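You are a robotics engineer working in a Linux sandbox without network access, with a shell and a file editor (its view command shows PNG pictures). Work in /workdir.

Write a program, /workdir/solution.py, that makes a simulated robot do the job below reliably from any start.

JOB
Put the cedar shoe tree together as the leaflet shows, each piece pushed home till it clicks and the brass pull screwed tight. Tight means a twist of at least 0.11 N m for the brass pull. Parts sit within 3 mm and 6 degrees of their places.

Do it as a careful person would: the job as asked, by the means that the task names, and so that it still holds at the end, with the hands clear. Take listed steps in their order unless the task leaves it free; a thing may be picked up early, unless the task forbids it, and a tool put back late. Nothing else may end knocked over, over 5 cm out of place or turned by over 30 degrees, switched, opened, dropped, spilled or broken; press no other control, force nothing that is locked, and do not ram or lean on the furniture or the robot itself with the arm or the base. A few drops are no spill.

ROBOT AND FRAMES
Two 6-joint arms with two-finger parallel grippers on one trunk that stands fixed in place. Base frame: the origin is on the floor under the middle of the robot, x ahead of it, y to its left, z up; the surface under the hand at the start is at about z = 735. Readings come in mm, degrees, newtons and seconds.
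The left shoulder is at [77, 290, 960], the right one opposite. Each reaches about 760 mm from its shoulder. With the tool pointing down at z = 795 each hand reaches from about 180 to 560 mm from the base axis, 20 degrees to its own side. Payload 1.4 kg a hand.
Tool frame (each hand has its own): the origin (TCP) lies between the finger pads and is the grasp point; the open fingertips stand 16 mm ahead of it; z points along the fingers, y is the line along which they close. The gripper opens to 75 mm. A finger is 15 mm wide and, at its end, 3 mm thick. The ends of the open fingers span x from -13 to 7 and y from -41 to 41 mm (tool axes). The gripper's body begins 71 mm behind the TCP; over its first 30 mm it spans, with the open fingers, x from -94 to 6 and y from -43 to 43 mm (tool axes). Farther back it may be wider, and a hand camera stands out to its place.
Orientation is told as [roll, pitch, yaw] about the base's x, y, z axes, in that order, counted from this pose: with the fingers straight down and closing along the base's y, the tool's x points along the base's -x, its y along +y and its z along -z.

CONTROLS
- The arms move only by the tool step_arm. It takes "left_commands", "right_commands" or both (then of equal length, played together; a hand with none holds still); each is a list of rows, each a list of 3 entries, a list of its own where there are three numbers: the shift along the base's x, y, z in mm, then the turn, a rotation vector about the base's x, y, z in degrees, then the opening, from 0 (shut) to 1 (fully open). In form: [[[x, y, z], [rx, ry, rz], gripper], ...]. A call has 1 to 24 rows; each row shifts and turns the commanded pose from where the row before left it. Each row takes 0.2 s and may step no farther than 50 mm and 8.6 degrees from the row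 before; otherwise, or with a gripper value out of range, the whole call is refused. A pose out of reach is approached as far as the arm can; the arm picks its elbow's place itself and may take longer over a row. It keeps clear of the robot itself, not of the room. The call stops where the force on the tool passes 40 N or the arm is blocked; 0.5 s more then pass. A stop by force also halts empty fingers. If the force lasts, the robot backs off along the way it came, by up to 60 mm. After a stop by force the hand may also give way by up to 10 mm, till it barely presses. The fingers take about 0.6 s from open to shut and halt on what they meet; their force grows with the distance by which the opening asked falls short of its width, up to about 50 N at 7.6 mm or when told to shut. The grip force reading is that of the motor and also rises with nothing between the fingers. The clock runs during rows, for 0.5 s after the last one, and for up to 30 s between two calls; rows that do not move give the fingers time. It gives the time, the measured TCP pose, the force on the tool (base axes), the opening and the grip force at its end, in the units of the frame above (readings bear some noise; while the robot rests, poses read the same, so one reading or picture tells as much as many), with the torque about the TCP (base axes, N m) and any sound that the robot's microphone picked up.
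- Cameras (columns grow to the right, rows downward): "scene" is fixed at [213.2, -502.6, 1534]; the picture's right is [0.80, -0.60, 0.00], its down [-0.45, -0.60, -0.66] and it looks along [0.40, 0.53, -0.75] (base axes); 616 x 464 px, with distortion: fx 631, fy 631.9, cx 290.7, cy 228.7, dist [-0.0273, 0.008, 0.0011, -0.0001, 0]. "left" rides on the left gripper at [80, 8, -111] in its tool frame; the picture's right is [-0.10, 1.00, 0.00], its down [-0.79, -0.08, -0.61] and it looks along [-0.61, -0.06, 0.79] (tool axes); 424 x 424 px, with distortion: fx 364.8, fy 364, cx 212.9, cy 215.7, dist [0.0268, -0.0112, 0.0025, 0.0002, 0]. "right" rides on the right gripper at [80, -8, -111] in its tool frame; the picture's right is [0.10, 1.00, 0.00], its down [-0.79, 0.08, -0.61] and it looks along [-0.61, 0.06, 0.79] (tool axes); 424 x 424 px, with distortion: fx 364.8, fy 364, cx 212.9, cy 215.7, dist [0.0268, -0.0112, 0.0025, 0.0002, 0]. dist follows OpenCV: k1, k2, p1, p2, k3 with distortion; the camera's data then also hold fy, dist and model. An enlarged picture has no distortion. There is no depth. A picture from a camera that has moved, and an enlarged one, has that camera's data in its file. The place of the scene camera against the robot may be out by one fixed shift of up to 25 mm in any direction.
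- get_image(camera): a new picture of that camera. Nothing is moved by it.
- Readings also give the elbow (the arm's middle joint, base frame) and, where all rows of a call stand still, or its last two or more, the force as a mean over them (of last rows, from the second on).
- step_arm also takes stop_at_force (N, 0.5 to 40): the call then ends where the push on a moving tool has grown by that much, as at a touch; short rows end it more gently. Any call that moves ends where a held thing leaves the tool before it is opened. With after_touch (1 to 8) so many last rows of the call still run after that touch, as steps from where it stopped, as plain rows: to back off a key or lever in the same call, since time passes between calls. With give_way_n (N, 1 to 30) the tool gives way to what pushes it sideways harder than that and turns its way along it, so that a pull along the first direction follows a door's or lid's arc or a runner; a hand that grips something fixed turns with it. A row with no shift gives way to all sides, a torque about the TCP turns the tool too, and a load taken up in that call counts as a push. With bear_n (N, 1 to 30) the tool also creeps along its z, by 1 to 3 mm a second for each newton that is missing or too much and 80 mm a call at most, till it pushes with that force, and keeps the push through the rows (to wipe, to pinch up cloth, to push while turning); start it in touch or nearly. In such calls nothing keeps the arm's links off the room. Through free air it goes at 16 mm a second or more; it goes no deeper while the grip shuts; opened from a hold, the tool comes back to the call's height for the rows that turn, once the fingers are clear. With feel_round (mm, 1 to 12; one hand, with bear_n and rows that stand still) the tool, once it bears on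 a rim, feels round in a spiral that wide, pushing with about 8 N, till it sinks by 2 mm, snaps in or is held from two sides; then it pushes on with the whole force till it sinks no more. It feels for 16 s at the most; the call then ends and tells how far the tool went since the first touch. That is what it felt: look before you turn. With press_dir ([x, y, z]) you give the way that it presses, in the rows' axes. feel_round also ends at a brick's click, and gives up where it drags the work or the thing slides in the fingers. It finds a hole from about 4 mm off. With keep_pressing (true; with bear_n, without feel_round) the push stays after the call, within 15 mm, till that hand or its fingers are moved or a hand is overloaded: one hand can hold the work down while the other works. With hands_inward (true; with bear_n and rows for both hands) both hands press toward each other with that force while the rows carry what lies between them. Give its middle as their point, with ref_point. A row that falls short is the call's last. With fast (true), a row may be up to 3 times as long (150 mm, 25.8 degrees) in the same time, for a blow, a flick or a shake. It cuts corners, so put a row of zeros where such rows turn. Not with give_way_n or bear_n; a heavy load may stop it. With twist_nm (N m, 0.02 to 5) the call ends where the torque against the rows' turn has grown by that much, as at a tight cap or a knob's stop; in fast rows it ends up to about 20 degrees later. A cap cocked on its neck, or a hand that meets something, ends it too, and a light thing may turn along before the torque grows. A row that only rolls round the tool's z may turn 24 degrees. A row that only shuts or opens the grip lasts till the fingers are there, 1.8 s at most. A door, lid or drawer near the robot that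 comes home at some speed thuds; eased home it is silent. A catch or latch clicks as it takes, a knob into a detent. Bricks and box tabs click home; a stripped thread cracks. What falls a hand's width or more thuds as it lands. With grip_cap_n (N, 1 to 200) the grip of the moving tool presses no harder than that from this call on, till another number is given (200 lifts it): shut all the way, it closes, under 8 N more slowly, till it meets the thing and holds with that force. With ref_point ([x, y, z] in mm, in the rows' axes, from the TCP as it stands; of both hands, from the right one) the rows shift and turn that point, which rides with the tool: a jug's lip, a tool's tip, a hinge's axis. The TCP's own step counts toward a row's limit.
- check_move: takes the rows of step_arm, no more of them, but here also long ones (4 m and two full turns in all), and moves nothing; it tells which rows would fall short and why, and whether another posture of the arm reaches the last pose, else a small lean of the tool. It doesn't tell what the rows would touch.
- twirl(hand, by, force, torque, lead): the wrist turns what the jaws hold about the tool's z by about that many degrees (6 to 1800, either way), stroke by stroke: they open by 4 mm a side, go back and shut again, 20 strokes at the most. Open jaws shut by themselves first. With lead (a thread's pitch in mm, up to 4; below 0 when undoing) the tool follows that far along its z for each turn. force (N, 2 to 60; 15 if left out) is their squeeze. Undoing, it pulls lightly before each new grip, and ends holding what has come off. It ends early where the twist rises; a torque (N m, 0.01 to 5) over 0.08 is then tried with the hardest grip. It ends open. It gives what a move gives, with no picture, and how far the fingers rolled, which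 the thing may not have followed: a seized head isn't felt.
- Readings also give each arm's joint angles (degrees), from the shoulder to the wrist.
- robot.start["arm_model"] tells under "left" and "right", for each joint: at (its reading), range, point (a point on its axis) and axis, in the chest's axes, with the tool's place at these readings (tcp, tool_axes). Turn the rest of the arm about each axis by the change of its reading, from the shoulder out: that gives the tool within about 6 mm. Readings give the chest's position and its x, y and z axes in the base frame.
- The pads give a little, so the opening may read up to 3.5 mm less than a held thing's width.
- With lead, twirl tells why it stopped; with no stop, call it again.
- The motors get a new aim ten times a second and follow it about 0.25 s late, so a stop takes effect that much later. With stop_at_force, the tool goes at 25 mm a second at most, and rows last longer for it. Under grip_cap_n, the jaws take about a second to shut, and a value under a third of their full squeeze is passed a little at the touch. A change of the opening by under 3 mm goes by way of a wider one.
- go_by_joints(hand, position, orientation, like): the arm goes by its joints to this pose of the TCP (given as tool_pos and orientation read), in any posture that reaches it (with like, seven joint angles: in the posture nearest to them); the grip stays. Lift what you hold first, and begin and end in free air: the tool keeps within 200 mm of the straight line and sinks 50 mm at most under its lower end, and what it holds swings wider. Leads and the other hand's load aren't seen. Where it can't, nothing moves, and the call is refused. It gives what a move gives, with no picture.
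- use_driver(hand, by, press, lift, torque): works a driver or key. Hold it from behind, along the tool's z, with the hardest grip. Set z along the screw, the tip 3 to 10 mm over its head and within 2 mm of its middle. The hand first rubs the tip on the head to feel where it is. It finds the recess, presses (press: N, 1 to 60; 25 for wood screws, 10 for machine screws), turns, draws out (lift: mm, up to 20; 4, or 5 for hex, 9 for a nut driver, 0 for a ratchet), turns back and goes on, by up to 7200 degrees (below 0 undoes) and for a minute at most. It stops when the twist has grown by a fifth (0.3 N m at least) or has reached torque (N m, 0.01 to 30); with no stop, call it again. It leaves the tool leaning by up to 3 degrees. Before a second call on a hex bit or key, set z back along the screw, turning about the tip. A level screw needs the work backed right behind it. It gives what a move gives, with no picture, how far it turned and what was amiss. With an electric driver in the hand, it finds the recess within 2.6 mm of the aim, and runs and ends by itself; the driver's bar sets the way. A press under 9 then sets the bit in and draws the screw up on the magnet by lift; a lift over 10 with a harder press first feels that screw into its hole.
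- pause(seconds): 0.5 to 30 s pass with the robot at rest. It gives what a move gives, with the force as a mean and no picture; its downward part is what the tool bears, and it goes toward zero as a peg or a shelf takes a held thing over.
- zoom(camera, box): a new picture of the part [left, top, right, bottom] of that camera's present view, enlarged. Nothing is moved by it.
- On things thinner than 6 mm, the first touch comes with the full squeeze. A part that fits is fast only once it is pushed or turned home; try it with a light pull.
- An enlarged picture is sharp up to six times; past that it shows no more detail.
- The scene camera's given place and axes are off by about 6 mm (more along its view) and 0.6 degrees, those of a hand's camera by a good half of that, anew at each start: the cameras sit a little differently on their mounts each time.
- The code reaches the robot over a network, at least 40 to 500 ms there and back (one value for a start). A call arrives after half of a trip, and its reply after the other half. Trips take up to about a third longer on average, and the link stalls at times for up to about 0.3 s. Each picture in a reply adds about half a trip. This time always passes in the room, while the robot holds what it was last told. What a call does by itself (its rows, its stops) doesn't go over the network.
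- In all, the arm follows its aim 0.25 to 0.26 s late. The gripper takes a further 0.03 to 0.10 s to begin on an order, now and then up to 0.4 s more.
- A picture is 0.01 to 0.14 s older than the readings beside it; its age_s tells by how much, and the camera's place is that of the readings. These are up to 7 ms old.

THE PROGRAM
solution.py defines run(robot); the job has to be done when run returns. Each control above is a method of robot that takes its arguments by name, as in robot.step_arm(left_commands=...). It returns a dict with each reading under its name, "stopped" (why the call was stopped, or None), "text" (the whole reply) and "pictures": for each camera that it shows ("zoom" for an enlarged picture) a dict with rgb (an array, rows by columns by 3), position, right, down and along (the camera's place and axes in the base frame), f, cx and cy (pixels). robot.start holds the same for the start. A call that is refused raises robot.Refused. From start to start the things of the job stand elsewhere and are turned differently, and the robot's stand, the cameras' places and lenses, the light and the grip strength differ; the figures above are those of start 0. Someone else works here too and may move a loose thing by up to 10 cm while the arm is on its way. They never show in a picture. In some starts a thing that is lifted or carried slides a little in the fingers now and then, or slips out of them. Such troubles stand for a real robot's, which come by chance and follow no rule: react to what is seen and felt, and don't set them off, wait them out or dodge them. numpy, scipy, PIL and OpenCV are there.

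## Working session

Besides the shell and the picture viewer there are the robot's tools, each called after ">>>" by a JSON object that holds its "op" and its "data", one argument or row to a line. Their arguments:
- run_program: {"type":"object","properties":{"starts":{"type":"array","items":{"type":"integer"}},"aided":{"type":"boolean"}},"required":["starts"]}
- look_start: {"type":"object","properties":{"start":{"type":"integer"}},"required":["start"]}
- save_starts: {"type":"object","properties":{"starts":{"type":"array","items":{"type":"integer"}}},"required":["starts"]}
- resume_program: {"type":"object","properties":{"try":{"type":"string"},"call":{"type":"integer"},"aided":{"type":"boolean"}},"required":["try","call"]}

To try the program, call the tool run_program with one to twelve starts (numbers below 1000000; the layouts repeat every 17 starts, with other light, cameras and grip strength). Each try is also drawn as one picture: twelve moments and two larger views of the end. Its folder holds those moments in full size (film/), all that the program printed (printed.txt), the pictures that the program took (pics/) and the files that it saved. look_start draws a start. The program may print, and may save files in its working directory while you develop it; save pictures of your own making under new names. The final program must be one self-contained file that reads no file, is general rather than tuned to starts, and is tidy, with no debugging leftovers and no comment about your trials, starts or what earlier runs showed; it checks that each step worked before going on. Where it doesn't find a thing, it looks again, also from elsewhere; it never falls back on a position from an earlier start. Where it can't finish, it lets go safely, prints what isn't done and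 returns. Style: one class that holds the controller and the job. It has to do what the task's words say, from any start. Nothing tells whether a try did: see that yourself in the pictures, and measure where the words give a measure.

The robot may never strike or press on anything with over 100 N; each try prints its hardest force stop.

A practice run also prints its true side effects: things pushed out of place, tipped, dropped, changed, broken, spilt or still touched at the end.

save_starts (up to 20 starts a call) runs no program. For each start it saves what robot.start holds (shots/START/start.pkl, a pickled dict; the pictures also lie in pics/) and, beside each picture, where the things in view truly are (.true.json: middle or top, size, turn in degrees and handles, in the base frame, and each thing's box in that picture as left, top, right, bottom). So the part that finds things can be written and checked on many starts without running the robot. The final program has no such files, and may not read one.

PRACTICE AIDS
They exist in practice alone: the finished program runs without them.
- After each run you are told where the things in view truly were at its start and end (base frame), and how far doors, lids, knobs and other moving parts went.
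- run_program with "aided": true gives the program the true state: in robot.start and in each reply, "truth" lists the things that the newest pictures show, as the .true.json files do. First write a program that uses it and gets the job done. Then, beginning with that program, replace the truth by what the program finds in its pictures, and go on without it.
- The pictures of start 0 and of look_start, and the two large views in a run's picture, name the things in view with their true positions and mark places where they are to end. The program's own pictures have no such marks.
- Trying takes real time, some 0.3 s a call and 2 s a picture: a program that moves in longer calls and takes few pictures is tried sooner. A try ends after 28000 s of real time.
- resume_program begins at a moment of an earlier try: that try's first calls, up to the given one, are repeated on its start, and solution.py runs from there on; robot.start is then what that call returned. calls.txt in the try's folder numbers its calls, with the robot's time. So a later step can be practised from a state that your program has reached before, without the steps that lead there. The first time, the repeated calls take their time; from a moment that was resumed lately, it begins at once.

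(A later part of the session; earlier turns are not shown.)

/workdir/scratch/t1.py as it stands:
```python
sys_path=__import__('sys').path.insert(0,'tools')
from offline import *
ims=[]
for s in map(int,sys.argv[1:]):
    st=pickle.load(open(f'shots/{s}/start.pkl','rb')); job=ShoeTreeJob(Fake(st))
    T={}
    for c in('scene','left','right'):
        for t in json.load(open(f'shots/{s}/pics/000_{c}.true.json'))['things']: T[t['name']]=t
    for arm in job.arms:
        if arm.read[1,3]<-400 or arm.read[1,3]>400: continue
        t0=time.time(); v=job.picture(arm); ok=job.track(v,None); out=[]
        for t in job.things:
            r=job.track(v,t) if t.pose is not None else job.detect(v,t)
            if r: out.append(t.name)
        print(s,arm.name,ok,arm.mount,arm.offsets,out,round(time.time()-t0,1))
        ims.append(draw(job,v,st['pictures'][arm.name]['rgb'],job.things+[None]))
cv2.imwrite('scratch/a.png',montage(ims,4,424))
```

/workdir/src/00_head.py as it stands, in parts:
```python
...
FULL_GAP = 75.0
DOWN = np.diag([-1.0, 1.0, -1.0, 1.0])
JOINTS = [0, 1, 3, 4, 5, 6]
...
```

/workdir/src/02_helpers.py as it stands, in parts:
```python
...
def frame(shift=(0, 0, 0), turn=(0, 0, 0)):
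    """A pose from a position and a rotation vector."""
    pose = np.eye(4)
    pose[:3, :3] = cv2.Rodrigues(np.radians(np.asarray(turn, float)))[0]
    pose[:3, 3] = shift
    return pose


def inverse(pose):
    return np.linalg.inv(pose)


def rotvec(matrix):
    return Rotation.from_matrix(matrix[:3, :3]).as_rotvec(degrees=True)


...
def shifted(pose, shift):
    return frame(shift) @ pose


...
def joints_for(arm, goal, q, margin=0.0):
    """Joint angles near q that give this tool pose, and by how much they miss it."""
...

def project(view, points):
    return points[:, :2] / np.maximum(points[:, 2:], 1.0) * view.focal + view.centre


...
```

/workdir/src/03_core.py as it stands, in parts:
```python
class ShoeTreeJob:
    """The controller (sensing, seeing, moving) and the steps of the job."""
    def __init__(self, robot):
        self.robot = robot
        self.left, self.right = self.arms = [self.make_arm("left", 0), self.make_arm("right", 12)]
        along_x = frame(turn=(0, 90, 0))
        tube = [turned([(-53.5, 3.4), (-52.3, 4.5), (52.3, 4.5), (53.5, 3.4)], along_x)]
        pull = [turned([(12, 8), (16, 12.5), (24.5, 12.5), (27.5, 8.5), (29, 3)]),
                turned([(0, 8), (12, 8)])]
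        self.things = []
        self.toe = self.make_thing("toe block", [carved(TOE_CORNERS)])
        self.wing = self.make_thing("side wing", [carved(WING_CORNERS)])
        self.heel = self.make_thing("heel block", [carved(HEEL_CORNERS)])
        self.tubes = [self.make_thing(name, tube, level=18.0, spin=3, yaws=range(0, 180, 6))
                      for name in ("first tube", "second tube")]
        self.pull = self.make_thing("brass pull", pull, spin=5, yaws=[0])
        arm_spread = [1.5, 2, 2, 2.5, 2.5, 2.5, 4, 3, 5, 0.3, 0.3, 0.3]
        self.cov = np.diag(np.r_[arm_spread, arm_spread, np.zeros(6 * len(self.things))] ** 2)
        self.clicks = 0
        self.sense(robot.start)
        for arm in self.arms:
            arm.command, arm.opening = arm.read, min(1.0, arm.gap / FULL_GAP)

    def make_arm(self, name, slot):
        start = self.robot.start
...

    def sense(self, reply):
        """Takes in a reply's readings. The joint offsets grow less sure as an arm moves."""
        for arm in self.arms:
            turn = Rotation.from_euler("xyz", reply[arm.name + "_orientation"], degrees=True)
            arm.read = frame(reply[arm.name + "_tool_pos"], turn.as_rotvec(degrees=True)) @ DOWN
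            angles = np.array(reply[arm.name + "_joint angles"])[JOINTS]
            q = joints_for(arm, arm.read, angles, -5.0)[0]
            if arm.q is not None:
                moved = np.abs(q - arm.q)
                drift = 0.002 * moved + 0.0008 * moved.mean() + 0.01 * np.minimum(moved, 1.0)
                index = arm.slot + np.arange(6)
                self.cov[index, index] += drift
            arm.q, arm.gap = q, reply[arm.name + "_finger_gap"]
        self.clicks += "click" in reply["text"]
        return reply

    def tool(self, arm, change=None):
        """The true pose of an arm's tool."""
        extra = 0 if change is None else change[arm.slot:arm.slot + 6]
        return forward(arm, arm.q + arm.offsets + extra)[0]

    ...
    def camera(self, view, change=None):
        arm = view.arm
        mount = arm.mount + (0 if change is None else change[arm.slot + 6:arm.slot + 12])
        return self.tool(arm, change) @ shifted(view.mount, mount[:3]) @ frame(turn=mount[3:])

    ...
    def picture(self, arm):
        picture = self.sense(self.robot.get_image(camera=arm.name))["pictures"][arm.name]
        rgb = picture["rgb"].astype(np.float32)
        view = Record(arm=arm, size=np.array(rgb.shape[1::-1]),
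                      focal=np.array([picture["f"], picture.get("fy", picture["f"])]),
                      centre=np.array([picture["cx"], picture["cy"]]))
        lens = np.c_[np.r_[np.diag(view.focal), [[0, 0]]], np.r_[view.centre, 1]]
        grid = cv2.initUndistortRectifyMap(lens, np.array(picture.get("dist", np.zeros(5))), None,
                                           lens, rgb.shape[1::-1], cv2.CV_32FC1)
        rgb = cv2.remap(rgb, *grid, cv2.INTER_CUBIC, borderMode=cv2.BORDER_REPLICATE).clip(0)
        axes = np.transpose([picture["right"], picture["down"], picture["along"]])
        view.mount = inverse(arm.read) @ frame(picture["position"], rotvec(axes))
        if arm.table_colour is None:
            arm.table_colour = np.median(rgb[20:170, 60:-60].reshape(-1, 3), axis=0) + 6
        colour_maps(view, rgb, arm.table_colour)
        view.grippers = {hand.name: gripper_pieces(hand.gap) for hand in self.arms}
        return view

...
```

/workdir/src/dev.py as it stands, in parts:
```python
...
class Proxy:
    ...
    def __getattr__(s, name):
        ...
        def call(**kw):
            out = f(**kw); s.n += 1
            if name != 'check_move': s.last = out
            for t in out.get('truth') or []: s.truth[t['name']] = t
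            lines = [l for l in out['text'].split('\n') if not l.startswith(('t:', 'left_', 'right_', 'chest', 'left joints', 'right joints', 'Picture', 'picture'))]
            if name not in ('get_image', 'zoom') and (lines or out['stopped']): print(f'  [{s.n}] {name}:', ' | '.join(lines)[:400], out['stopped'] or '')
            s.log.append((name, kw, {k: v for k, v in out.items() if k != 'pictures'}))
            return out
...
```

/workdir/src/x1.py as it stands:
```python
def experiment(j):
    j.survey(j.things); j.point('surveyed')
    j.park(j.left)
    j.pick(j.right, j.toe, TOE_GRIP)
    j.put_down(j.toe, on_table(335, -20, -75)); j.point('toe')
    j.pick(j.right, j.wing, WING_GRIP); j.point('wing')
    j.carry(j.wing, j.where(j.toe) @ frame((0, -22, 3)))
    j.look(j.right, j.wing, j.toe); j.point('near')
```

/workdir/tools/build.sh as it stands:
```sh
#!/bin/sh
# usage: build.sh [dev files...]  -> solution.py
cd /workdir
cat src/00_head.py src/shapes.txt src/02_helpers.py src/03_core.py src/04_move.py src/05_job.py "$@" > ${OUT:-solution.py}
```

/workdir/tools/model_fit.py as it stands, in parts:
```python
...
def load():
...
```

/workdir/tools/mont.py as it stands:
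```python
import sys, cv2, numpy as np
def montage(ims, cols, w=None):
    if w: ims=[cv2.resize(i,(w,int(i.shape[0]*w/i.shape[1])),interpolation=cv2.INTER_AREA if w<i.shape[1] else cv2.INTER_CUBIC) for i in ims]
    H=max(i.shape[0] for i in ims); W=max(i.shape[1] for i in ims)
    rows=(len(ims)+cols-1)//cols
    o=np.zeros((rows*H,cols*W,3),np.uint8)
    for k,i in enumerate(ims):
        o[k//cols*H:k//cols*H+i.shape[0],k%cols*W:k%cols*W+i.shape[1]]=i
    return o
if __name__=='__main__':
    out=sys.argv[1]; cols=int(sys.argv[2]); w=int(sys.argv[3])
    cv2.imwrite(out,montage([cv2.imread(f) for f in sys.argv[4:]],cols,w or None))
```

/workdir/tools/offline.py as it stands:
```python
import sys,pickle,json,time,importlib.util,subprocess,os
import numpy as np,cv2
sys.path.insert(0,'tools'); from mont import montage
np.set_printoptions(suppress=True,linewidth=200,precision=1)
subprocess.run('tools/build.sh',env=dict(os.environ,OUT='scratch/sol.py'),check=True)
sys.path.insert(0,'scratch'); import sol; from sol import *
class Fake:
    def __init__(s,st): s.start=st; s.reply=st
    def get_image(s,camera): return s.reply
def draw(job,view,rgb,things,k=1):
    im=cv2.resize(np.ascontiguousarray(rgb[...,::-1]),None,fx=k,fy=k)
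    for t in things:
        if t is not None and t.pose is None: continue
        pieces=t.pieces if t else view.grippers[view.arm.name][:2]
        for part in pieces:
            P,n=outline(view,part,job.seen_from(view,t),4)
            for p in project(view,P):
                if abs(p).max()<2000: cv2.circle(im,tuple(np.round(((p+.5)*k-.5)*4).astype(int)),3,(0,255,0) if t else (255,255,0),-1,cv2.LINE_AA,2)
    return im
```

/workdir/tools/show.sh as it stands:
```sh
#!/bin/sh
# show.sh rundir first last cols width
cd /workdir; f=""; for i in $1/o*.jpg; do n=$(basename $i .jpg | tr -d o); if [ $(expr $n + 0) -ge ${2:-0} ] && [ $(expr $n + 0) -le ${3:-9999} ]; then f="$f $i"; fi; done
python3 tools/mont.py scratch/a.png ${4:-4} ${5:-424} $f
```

>>> {"op": "run_program", "data": {
  "starts": [2],
  "aided": true
}}

```text
start 2: the program crashed; ended at 4 s after 3 calls; force stops 0; side effects: none; picture: runs/008_start2/film.png
truly, at the start (base frame, mm): cedar toe block middle [549.0, -249.0, 761.0], turned -168.0 degrees; cedar side wing middle [442.0, -255.0, 759.0], turned -78.0 degrees; brass tube middle [459.0, -73.0, 753.0], turned -170.0 degrees; brass tube middle [498.0, -65.0, 753.0], turned -170.0 degrees; cedar heel block middle [518.0, 44.0, 760.0], turned 18.0 degrees; brass pull middle [443.0, -459.0, 749.0], turned -68.0 degrees; pivot pin middle [430.0, 128.0, 759.0], turned 180.0 degrees; last pin middle [430.0, 180.0, 773.0], turned 180.0 degrees; pin block middle [430.0, 180.0, 749.0], turned -90.0 degrees; pivot pin middle [430.0, 232.0, 759.0], turned 180.0 degrees; tube rest middle [479.0, -69.0, 744.0], turned -80.0 degrees; knurled nut middle [505.0, 175.0, 744.0], turned 180.0 degrees; tie bar middle [567.0,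 175.0, 740.0], turned -88.0 degrees; shoe tree leaflet middle [690.0, -186.0, 868.0], turned -91.0 degrees
truly, at the end (base frame, mm): cedar toe block middle [549.0, -249.0, 761.0], turned -168.0 degrees; cedar side wing middle [442.0, -255.0, 759.0], turned -78.0 degrees; brass tube middle [459.0, -73.0, 753.0], turned -170.0 degrees; brass tube middle [498.0, -65.0, 753.0], turned -170.0 degrees; cedar heel block middle [518.0, 44.0, 760.0], turned 18.0 degrees; pivot pin middle [430.0, 232.0, 759.0], turned 180.0 degrees; last pin middle [430.0, 180.0, 773.0], turned 180.0 degrees; pin block middle [430.0, 180.0, 749.0], turned -90.0 degrees; pivot pin middle [430.0, 128.0, 759.0], turned 180.0 degrees; knurled nut middle [505.0, 175.0, 744.0], turned 180.0 degrees; tube rest middle [479.0, -69.0, 744.0], turned -80.0 degrees; tie bar middle [567.0, 175.0, 740.0], turned -88.0 degrees; shoe tree leaflet middle [690.0, -186.0, 868.0], turned -91.0 degrees
[1] move left to [298.6 300.  940.9] miss [ 2.7  0.1 -0.3 -0.2  0.2 -0.2]
[2] move right to [ 342.2 -221.3  984.9] miss [-1.2  1.9 -0.6  0.1 -0.1  0.3]
Traceback (most recent call last):
  File "solution.py", line 893, in run
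    try: experiment(job)
         ~~~~~~~~~~^^^^^
  File "solution.py", line 897, in experiment
    j.survey(j.things); j.point('surveyed')
    ~~~~~~~~^^^^^^^^^^
  File "solution.py", line 719, in survey
    view = self.picture(arm)
  File "solution.py", line 837, in picture
    v = super().picture(arm, *a, **k); r = s.robot.last
  File "solution.py", line 420, in picture
    picture = self.sense(self.robot.get_image(camera=arm.name))["pictures"][arm.name]
              ~~~~~~~~~~^^^^^^^^^^^^^^^^^^^^^^^^^^^^^^^^^^^^^^^
  File "solution.py", line 843, in sense
    s.flush(); return super().sense(reply)
                      ~~~~~~~~~~~~~^^^^^^^
  File "solution.py", line 332, in sense
    turn = Rotation.from_euler("xyz", reply[arm.name + "_orientation"], degrees=True)
                                      ~~~~~^^^^^^^^^^^^^^^^^^^^^^^^^^^
KeyError: 'left_orientation'
Traceback (most recent call last):
  File "solution.py", line 895, in run
    job.flush(); pickle.dump(job.robot.log, open('log.pkl', 'wb')); job.point('end')
                                                                    ~~~~~~~~~^^^^^^^
  File "solution.py", line 834, in point
    pickle.dump((s.robot.n, d), open(f'cp_{name}.pkl', 'wb')); s.say('CHECKPOINT', name, 't', s.robot.last['t'])
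                                                                                              ~~~~~~~~~~~~^^^^^
KeyError: 't'
```

```bash
cd /workdir && python3 - <<'E'
s=open('src/03_core.py').read()
a=s.index("    def sense(self, reply):"); b=s.index("    def tool(self")
s=s[:a]+'''    def sense(self, reply):
        """Takes in a reply's readings."""
        for arm in self.arms:
            turn = Rotation.from_euler("xyz", reply[arm.name + "_orientation"], degrees=True)
            pose = frame(reply[arm.name + "_tool_pos"], turn.as_rotvec(degrees=True)) @ DOWN
            self.note_pose(arm, pose, np.array(reply[arm.name + "_joint angles"])[JOINTS])
            arm.gap = reply[arm.name + "_finger_gap"]
        self.clicks += "click" in reply["text"]
        return reply

    def note_pose(self, arm, pose, angles):
        """Notes a tool's pose as read. The joint offsets grow less sure as the arm moves."""
        q = joints_for(arm, pose, angles, -5.0)[0]
        if arm.q is not None:
            moved, index = np.abs(q - arm.q), arm.slot + np.arange(6)
            self.cov[index, index] += (0.002 * moved + 0.0008 * moved.mean()
                                       + 0.01 * np.minimum(moved, 1.0))
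        arm.read, arm.q = pose, q

'''+s[b:]
s=s.replace("""        picture = self.sense(self.robot.get_image(camera=arm.name))["pictures"][arm.name]
""","""        picture = self.robot.get_image(camera=arm.name)["pictures"][arm.name]
        self.note_pose(arm, camera_pose(picture) @ inverse(arm.camera), arm.q)
""")
s=s.replace("""        axes = np.transpose([picture["right"], picture["down"], picture["along"]])
        view.mount = inverse(arm.read) @ frame(picture["position"], rotvec(axes))
""","")
s=s.replace("shifted(view.mount, mount[:3])","shifted(arm.camera, mount[:3])")
s=s.replace("""            arm.command, arm.opening = arm.read, min(1.0, arm.gap / FULL_GAP)
""","""            arm.command, arm.opening = arm.read, min(1.0, arm.gap / FULL_GAP)
            arm.camera = inverse(arm.read) @ camera_pose(robot.start["pictures"][arm.name])
""")
open('src/03_core.py','w').write(s)
s=open('src/02_helpers.py').read()
s=s.replace("def project(view",'''def camera_pose(picture):
    axes = np.transpose([picture["right"], picture["down"], picture["along"]])
    return frame(picture["position"], rotvec(axes))


def project(view''')
open('src/02_helpers.py','w').write(s)
s=open('src/dev.py').read()
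s=s.replace("            if name != 'check_move': s.last = out\n","            if 't' in out: s.last = out\n            s.any = out\n").replace("r = s.robot.last\n","r = s.robot.any\n")
s=s.replace("out['text'].split","out.get('text', '').split")
open('src/dev.py','w').write(s)
E
tools/build.sh src/dev.py src/x1.py; python3 scratch/t1.py 2
```

```text
2 left True [-0.1 -4.7 -1.9 -0.1 -0.1  0. ] [ 0.1  0.4  0.4  1.2  2.1 -0.2] ['heel block'] 0.8
2 right True [ 6.5 -0.4 -3.3  0.   0.   0.2] [-0.9 -0.2  0.1  1.4 -1.3 -0.4] ['toe block', 'side wing', 'heel block', 'first tube'] 0.7
```

>>> {"op": "run_program", "data": {
  "starts": [2],
  "aided": true
}}

```text
start 2: the program ran to its end; ended at 55 s after 40 calls; force stops 0; side effects: wt wing is still touched; picture: runs/009_start2/film.png
truly, at the start (base frame, mm): cedar toe block middle [549.0, -249.0, 761.0], turned -168.0 degrees; cedar side wing middle [442.0, -255.0, 759.0], turned -78.0 degrees; brass tube middle [459.0, -73.0, 753.0], turned -170.0 degrees; brass tube middle [498.0, -65.0, 753.0], turned -170.0 degrees; cedar heel block middle [518.0, 44.0, 760.0], turned 18.0 degrees; brass pull middle [443.0, -459.0, 749.0], turned -68.0 degrees; pivot pin middle [430.0, 128.0, 759.0], turned 180.0 degrees; last pin middle [430.0, 180.0, 773.0], turned 180.0 degrees; pin block middle [430.0, 180.0, 749.0], turned -90.0 degrees; pivot pin middle [430.0, 232.0, 759.0], turned 180.0 degrees; tube rest middle [479.0, -69.0, 744.0], turned -80.0 degrees; knurled nut middle [505.0, 175.0, 744.0], turned 180.0 degrees; tie bar middle [567.0, 175.0, 740.0], turned -88.0 degrees; shoe tree leaflet middle [690.0, -186.0, 868.0], turned -91.0 degrees
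truly, at the end (base frame, mm): cedar toe block middle [369.0, -78.0, 761.0], turned -153.0 degrees; cedar side wing middle [303.0, -91.0, 762.0], turned -173.0 degrees; brass tube middle [459.0, -73.0, 753.0], turned -170.0 degrees; brass tube middle [498.0, -65.0, 753.0], turned -170.0 degrees; cedar heel block middle [518.0, 44.0, 760.0], turned 18.0 degrees; tube rest middle [479.0, -69.0, 744.0], turned -80.0 degrees; pivot pin middle [430.0, 232.0, 759.0], turned 180.0 degrees; pivot pin middle [430.0, 128.0, 759.0], turned 180.0 degrees; last pin middle [430.0, 180.0, 773.0], turned 180.0 degrees; pin block middle [430.0, 180.0, 749.0], turned -90.0 degrees; height ring middle [505.0, 235.0, 741.0], turned 180.0 degrees; knurled nut middle [505.0, 175.0, 744.0], turned 180.0 degrees; tie bar middle [567.0, 175.0, 740.0], turned -88.0 degrees; clamp arm middle [498.0, 546.0, 748.0], turned -93.0 degrees; shoe tree leaflet middle [690.0, -186.0, 868.0], turned -91.0 degrees; clamp arm middle [498.0, 643.0, 748.0], turned -87.0 degrees
 shown=1.00 n=237 [-1.  -1.7  6.1 -0.2  0.6  0.1] vs truth [-7.3  1.1  0. ] -0.7
[16] move right to [ 539.7 -328.3  806.8] miss [-3.4 -2.8 -0.9  0.2  0.1  0. ]
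[17] track right toe block: True q=0.94 shown=0.90 n=211 [-0.3  1.1  0.8  0.1 -0.1  0.2] vs truth [-6.8  1.4  0. ] -0.6
[20] move right to [ 541.8 -307.5  755.8] miss [ 0.6  1.1  1.8  0.  -0.   0.2]
[20] move right to [ 541.8 -307.5  755.8] miss [ 0.6  1.1  1.8  0.  -0.   0.2]
[20] move right to [ 541.8 -307.5  755.8] miss [ 0.6  1.1  1.8  0.  -0.   0.2]
[21] gap right 0 -> 51.6 force 32.4
[22] track right toe block held: True q=0.85 shown=0.77 n=169 [-0.1  0.3 -1.1 -0.5 -0.2 -0.2] vs truth [-7.6  2.4  0.3] -168.1
[23] move right to [356.9 -58.7 766.9] miss [-2.1  1.5 -3.1 -0.1  0.6  0. ]
[24] track right toe block held: True q=0.85 shown=0.76 n=168 [ 0.2  0.3 -0.2  0.  -0.3 -0.2] vs truth [-7.1  5.7  1.7] 138.4
[25] move right to [356.7 -58.6 755. ] miss [-0.1  1.1  3.6  0.2  0.2 -0.2]
[26] gap right 75.0 -> 75.0 force 0.0
[27] move right to [361.8 -78.3 808.6] miss [ 1.7  1.3  2.5  0.5 -0.2 -0.2]
[28] move right to [ 373.2 -114.5  838. ] miss [ 1.1  0.9  2.9  0.1 -0.2 -0.1]
[29] track right toe block: True q=0.86 shown=1.00 n=238 [ 1.5  1.   2.4 -0.   0.3 -0.3] vs truth [-6.7  5.7  0. ] -0.4
[29] CHECKPOINT toe t 41.0
[30] move right to [ 413.3 -288.5  845.8] miss [ 1.5 -0.8 -3.6 -0.1  0.1 -0.2]
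[31] track right side wing: True q=0.94 shown=1.00 n=197 [ 2.   0.8 -1.8 -0.1 -0.2  0.1] vs truth [-6.4  2.9  0. ] -0.3
[32] move right to [ 433.3 -254.1  807.3] miss [-2.4  1.1  1.2  0.4 -0.2  0.3]
[33] track right side wing: True q=0.97 shown=0.92 n=189 [-2.1 -1.8 -0.   0.1  0.   0.3] vs truth [-6.5  2.9  0. ] -0.2
[36] move right to [ 440.6 -240.6  765. ] miss [ 1.   1.4  1.4  0.2 -0.   0.4]
[36] move right to [ 440.6 -240.6  765. ] miss [ 1.   1.4  1.4  0.2 -0.   0.4]
[36] move right to [ 440.6 -240.6  765. ] miss [ 1.   1.4  1.4  0.2 -0.   0.4]
[37] gap right 0 -> 21.2 force 28.8
[38] track right side wing held: True q=0.84 shown=0.74 n=146 [-0.1 -0.3  0.1  1.2  1.1 -0.2] vs truth [-4.7  4.   0.8] 132.1
[38] CHECKPOINT wing t 50.8
[39] move right to [296.1 -69.2 769.3] miss [-0.2 -2.1  4.2 -0.3  0.2 -0.2]
[40] track right side wing held: True q=0.61 shown=0.69 n=137 [-0.4 -0.1  1.5 -1.   1.8 -0.2] vs truth [-3.3  6.2  4.9] 137.9
[40] track right toe block: True q=0.91 shown=0.45 n=108 [-0.5  0.9  1.4  0.1  0.1 -0.2] vs truth [-7.6  5.3  0. ] -0.7
[40] CHECKPOINT near t 54.6
[40] CHECKPOINT end t 54.6
```

```bash
cd /workdir && head -30 runs/009_start2/printed.txt; tools/show.sh runs/009_start2 0 999 4 424
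```

```text
[1] move left to [298.6 300.  940.9] miss [ 2.9  0.3 -0.7  0.1  0.1 -0.1]
[2] move right to [ 342.2 -221.3  984.9] miss [-1.2  1.9 -0.6  0.1 -0.1  0.3]
[3] track right fingers: True q=0.71 shown=0.45 n=112 [-6.6  0.4  3.2  0.1 -0.  -0.1] 
[3] detect right toe block: True (array([ 536.9, -180.9,  735. ]), -89) vs truth [ 2.2 10.5  0. ] 1.0
[3] detect right side wing: True (array([ 487.8, -213.7,  735. ]), -117) vs truth [-2.   8.7  0. ] 1.3
[3] detect right heel block: False  
[3] detect right first tube: True (array([493.6, -51.3, 753. ]), 102) 
[3] detect right second tube: True (array([453.3, -59.8, 753. ]), 102) 
[3] detect right brass pull: False  
[4] move left to [318.4 157.9 986.8] miss [-3.4  2.9  0.5  0.2  0.4 -0.1]
[5] track left fingers: True q=0.85 shown=0.42 n=106 [ 0.3  5.   2.  -0.1  0.1 -0.1] 
[5] track left toe block: None q=0.00 shown=0.00 n=0  
[5] track left side wing: False q=0.00 shown=0.76 n=65  
[5] detect left heel block: True (array([519. ,  13.6, 735. ]), -95) vs truth [5.3 0.7 0. ] 0.1
[5] track left first tube: False q=0.47 shown=0.77 n=53  
[5] track left second tube: None q=0.00 shown=0.24 n=17  
[5] detect left brass pull: False  
[6] move left to [298.6 300.  940.9] miss [-0.1 -1.1 -3.4  0.1 -0.3  0.1]
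[7] move right to [ 342.6 -367.3  982. ] miss [ 1.5 -1.  -0.5 -0.2  0.2 -0.4]
[8] track right fingers: True q=0.87 shown=0.40 n=100 [ 0. -0.  0. -0. -0. -0.] 
[8] track right toe block: True q=0.86 shown=1.00 n=146 [ 6.5 -3.8 -0.7  0.7 -0.3  0.2] vs truth [-12.6   6.4   0. ] -0.5
[8] track right side wing: True q=1.00 shown=1.00 n=138 [-0.5 -0.1 -0.2 -0.1 -0.1 -0.1] vs truth [-10.    4.4   0. ] -0.2
[8] track right heel block: None q=0.00 shown=0.00 n=0  
[8] track right first tube: None q=0.00 shown=0.00 n=0  
[8] track right second tube: None q=0.00 shown=0.00 n=0  
[8] detect right brass pull: True (array([ 429.5, -457.9,  735. ]), 0) 
[8] CHECKPOINT surveyed t 12.2
[9] move left to [298.6 300.  940.9] miss [-0.6 -0.7  1.4  0.1  0.1  0.1]
[10] move right to [ 537.3 -288.7  834.6] miss [ 1.  -2.   1.6  0.2 -0.3  0.2]
[11] track right toe block: False q=0.08 shown=1.00 n=240  
```

View /workdir/scratch/a.png

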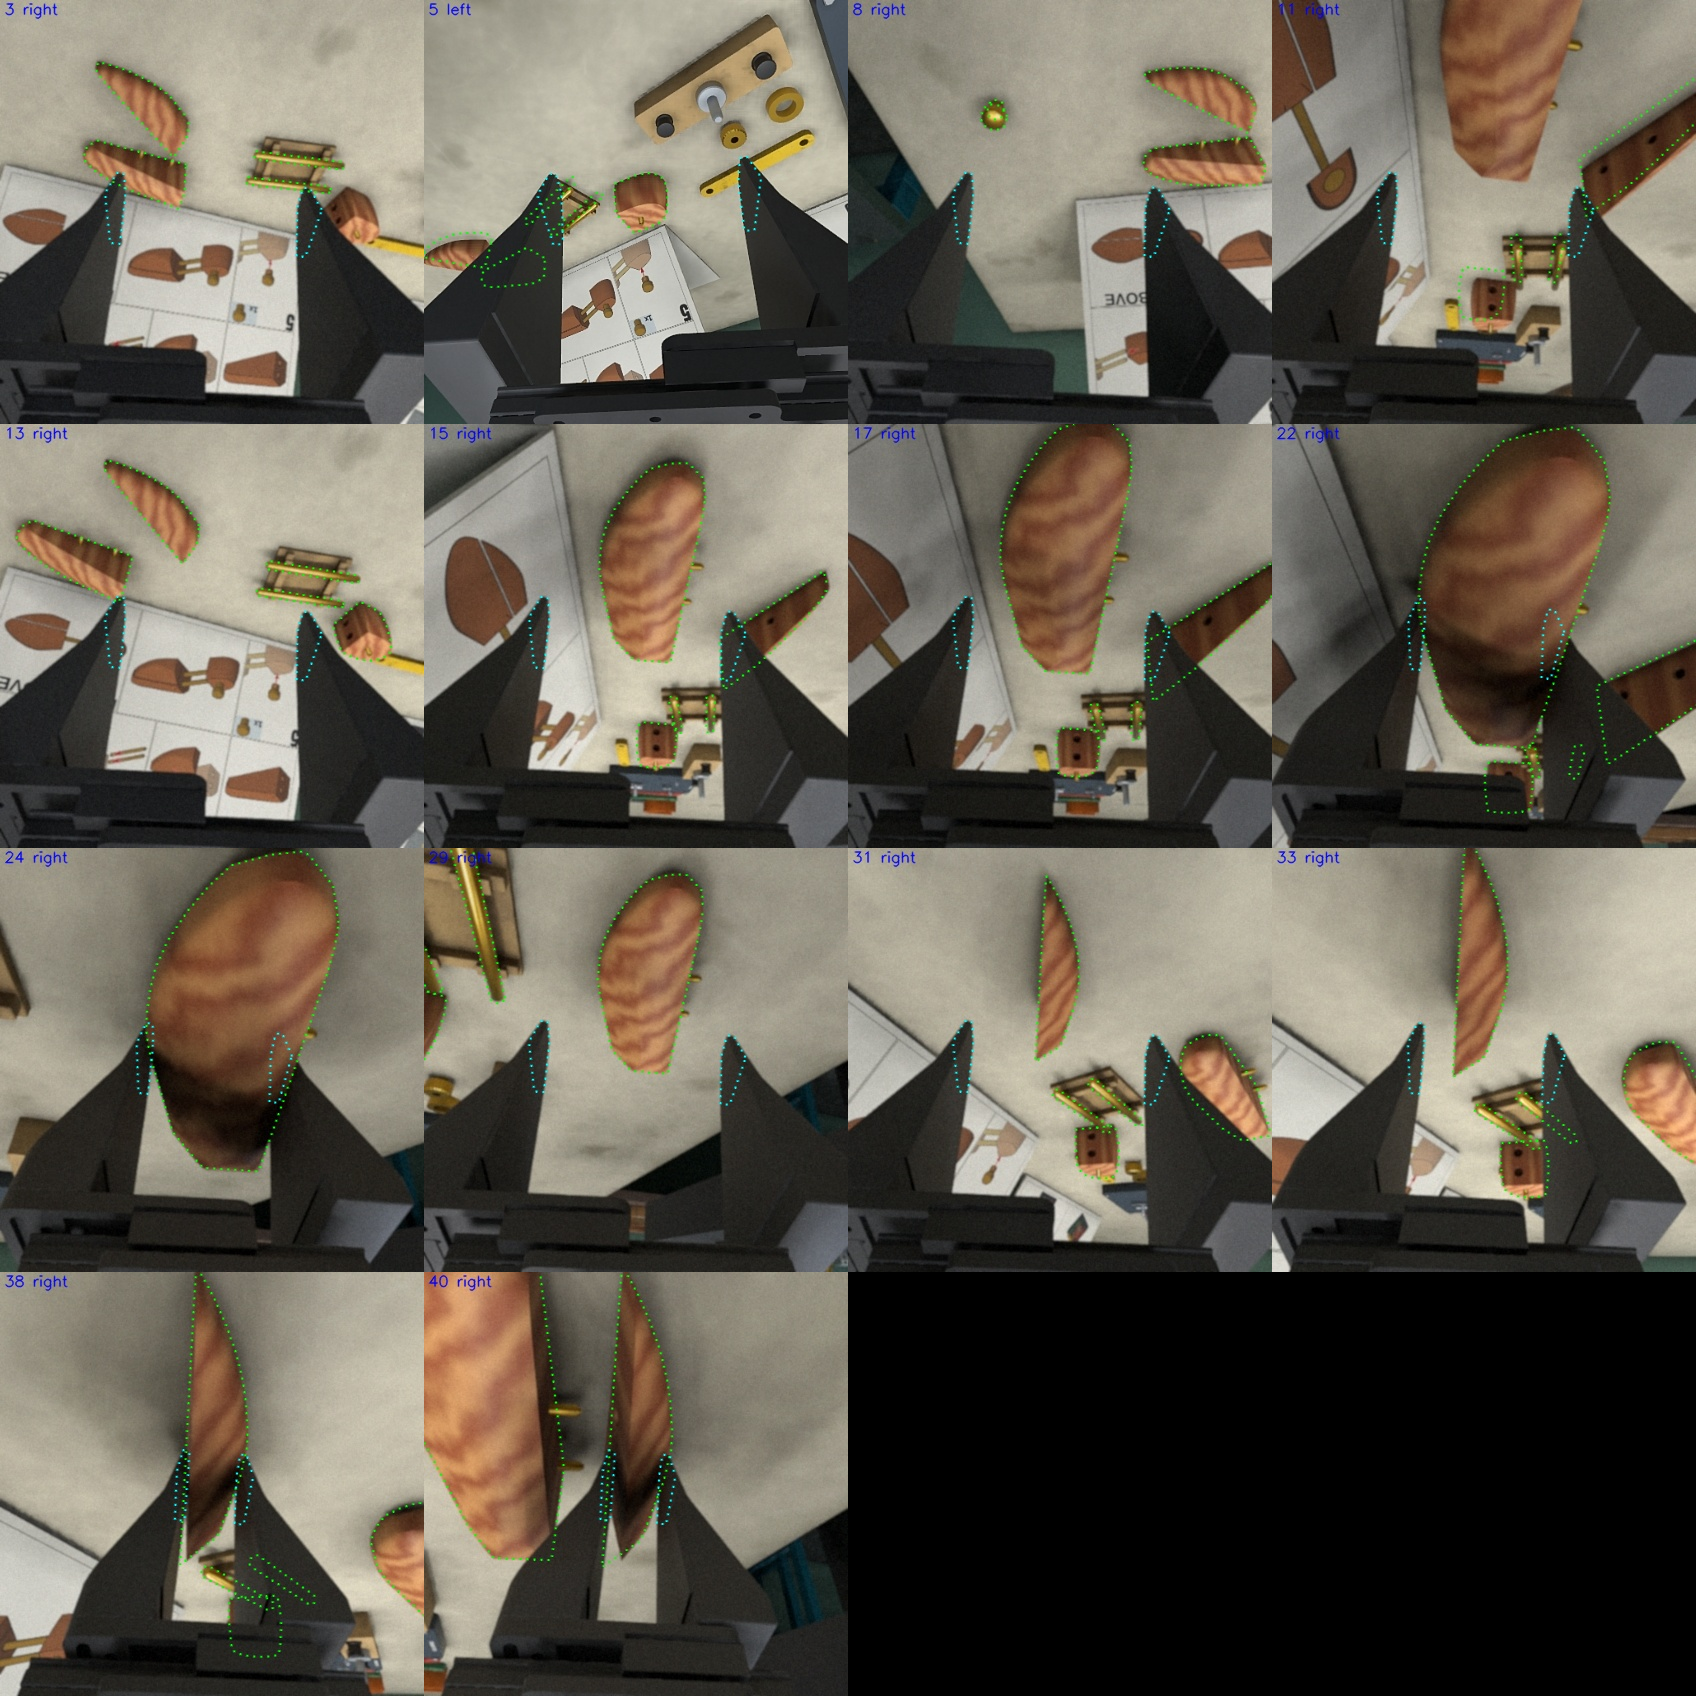

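```bash
cd /workdir && cat > tools/lag.py <<'E'
__import__('sys').path.insert(0,'tools')
from offline import *
np.set_printoptions(precision=2,formatter={'float':lambda v:'%6.2f'%v})
d=sys.argv[1]; s=int(d.split('start')[1].strip('/'))%17; h=sys.argv[2]
st=pickle.load(open(f'shots/{s}/start.pkl','rb')); job=ShoeTreeJob(Fake(st)); arm=getattr(job,h); cmd=arm.read
for i,(name,kw,out) in enumerate(pickle.load(open(d+'/log.pkl','rb'))):
    if name!='step_arm' or h+'_commands' not in kw: continue
    q0=arm.q.copy(); job.sense(out); hist=[cmd]
    for a,w,g in kw[h+'_commands']:
        p=cmd[:3,3]+a; cmd=frame(turn=w)@cmd; cmd[:3,3]=p; hist.append(cmd)
    qc=joints_for(arm,cmd,arm.q)[0]; qp=joints_for(arm,hist[-2],arm.q)[0]
    print('%3d %2d'%(i+1,len(hist)-1),'moved',arm.q-q0,'last',qc-qp,'lag',qc-arm.q)
E
python3 tools/lag.py runs/009_start2 right
```

```text
  2  5 moved [  3.64  -6.23   1.15  -7.52   0.31 -12.36] last [  0.16  -0.38   0.11  -0.51  -0.04  -0.83] lag [ -0.14  -0.27   0.03  -0.19  -0.13  -0.34]
  7  6 moved [-29.24   1.76  -0.90  -0.97   1.97  -0.13] last [ -1.38   0.45  -0.43  -0.05   0.09   0.06] lag [ -0.58   0.26  -0.38  -0.23  -0.00  -0.10]
 10 17 moved [ 12.22  49.56 -39.22   0.54 -22.54 -92.62] last [  0.11   1.21  -1.67   0.91  -0.13  -1.63] lag [  0.16   0.29  -0.08   0.37  -0.27  -0.14]
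 12 15 moved [ 16.77 -50.08  39.83  -2.56  22.00  91.36] last [  0.52  -0.61   0.25   0.52   0.58   1.98] lag [  0.51  -0.85   0.65   0.11   0.34   0.52]
 14 12 moved [-25.11  51.79 -43.57   6.24 -21.31 -96.05] last [ -0.35   1.97  -2.84   1.54  -0.13  -2.11] lag [ -0.32   0.20   0.37   0.08  -0.56  -0.40]
 16  3 moved [  3.56  -0.66   7.34  -7.33  -1.07   3.82] last [ -0.00   0.47   0.77  -1.23  -0.00  -0.01] lag [  0.35   0.71  -0.00  -0.45  -0.16   0.39]
 18  6 moved [  2.85   4.89   2.46  -8.69   0.08   2.95] last [  0.14   0.28   0.16  -0.50  -0.01   0.15] lag [  0.26   0.44   0.40  -0.70  -0.13   0.35]
 19  1 moved [  0.06  -0.49   0.85  -0.63   0.19  -0.04] last [  0.14  -1.27   0.39  -0.25   0.22   0.17] lag [  0.35  -0.34  -0.06  -0.32  -0.10   0.57]
 20  1 moved [  0.22   0.15  -0.75   0.73   0.01   0.16] last [  0.08   1.22  -1.25   1.21  -0.10   0.22] lag [  0.21   0.73  -0.56   0.16  -0.22   0.63]
 21  1 moved [ -0.06   0.29  -0.44   0.41  -0.28   0.33] last [  0.00   0.00   0.00   0.00   0.00   0.00] lag [  0.27   0.44  -0.11  -0.26   0.06   0.30]
 23 17 moved [ 39.74 -23.87  43.83 -28.27   1.59  21.49] last [ -0.00   0.89   0.29  -1.18  -0.00  -0.00] lag [ -0.26   0.11   0.43  -0.62  -0.08   0.03]
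 25  2 moved [ -0.34   0.71   0.41  -1.51  -0.31  -0.25] last [ -0.11   0.57   0.32  -1.10  -0.05  -0.25] lag [ -0.24   0.53   0.72  -1.28  -0.29  -0.27]
 26  1 moved [ -0.00   0.18  -0.13   0.15   0.04   0.02] last [  0.00   0.00   0.00   0.00   0.00   0.00] lag [ -0.24   0.35   0.85  -1.42  -0.33  -0.29]
 27  4 moved [ -3.21  -8.11  -1.44  10.20  -0.75  -3.16] last [ -0.26  -0.59  -0.21   0.90  -0.00  -0.28] lag [ -0.10  -0.61  -0.22   0.33  -0.19  -0.06]
 28  3 moved [ -5.87  -4.64  -0.82   7.52  -0.71  -6.15] last [ -0.76  -0.48  -0.17   0.96  -0.07  -0.81] lag [ -0.15  -0.35   0.11   0.07  -0.21  -0.24]
 30  8 moved [-27.71  -3.15   3.66  -4.45   4.82  17.03] last [ -0.96   0.16  -0.29   0.23   0.20   0.62] lag [ -0.07  -0.08   0.20   0.04   0.11   0.26]
 32  4 moved [  5.39   6.88  -0.83  -7.66   0.54   5.06] last [  0.00   0.83   0.57  -1.40   0.00   0.00] lag [  0.13   0.58   0.23  -0.52   0.33   0.15]
 34  5 moved [  2.56   7.86  -1.08  -7.30   0.72   2.05] last [  0.14   0.55  -0.04  -0.55  -0.03   0.14] lag [  0.13   0.41   0.08  -0.96   0.19   0.44]
 35  1 moved [ -0.32  -0.17   1.43  -1.23   0.39   0.52] last [ -0.68  -1.17   1.44  -0.44   0.19   0.18] lag [ -0.23  -0.59   0.09  -0.17  -0.00   0.10]
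 36  1 moved [  0.16  -0.02  -1.15   1.18  -0.54  -0.58] last [  0.52   0.48  -1.59   1.63  -0.69  -0.92] lag [  0.14  -0.09  -0.35   0.28  -0.15  -0.24]
 37  1 moved [  0.11   0.04  -0.70   1.13  -0.21  -0.13] last [  0.00   0.00   0.00   0.00   0.00   0.00] lag [  0.03  -0.13   0.34  -0.85   0.06  -0.11]
 39 15 moved [ 34.80  -8.49  12.70  -0.17  -0.61  -8.61] last [  0.00   1.19   0.39  -1.58   0.00   0.00] lag [  0.15   1.11   0.68  -1.88   0.03   0.13]
```

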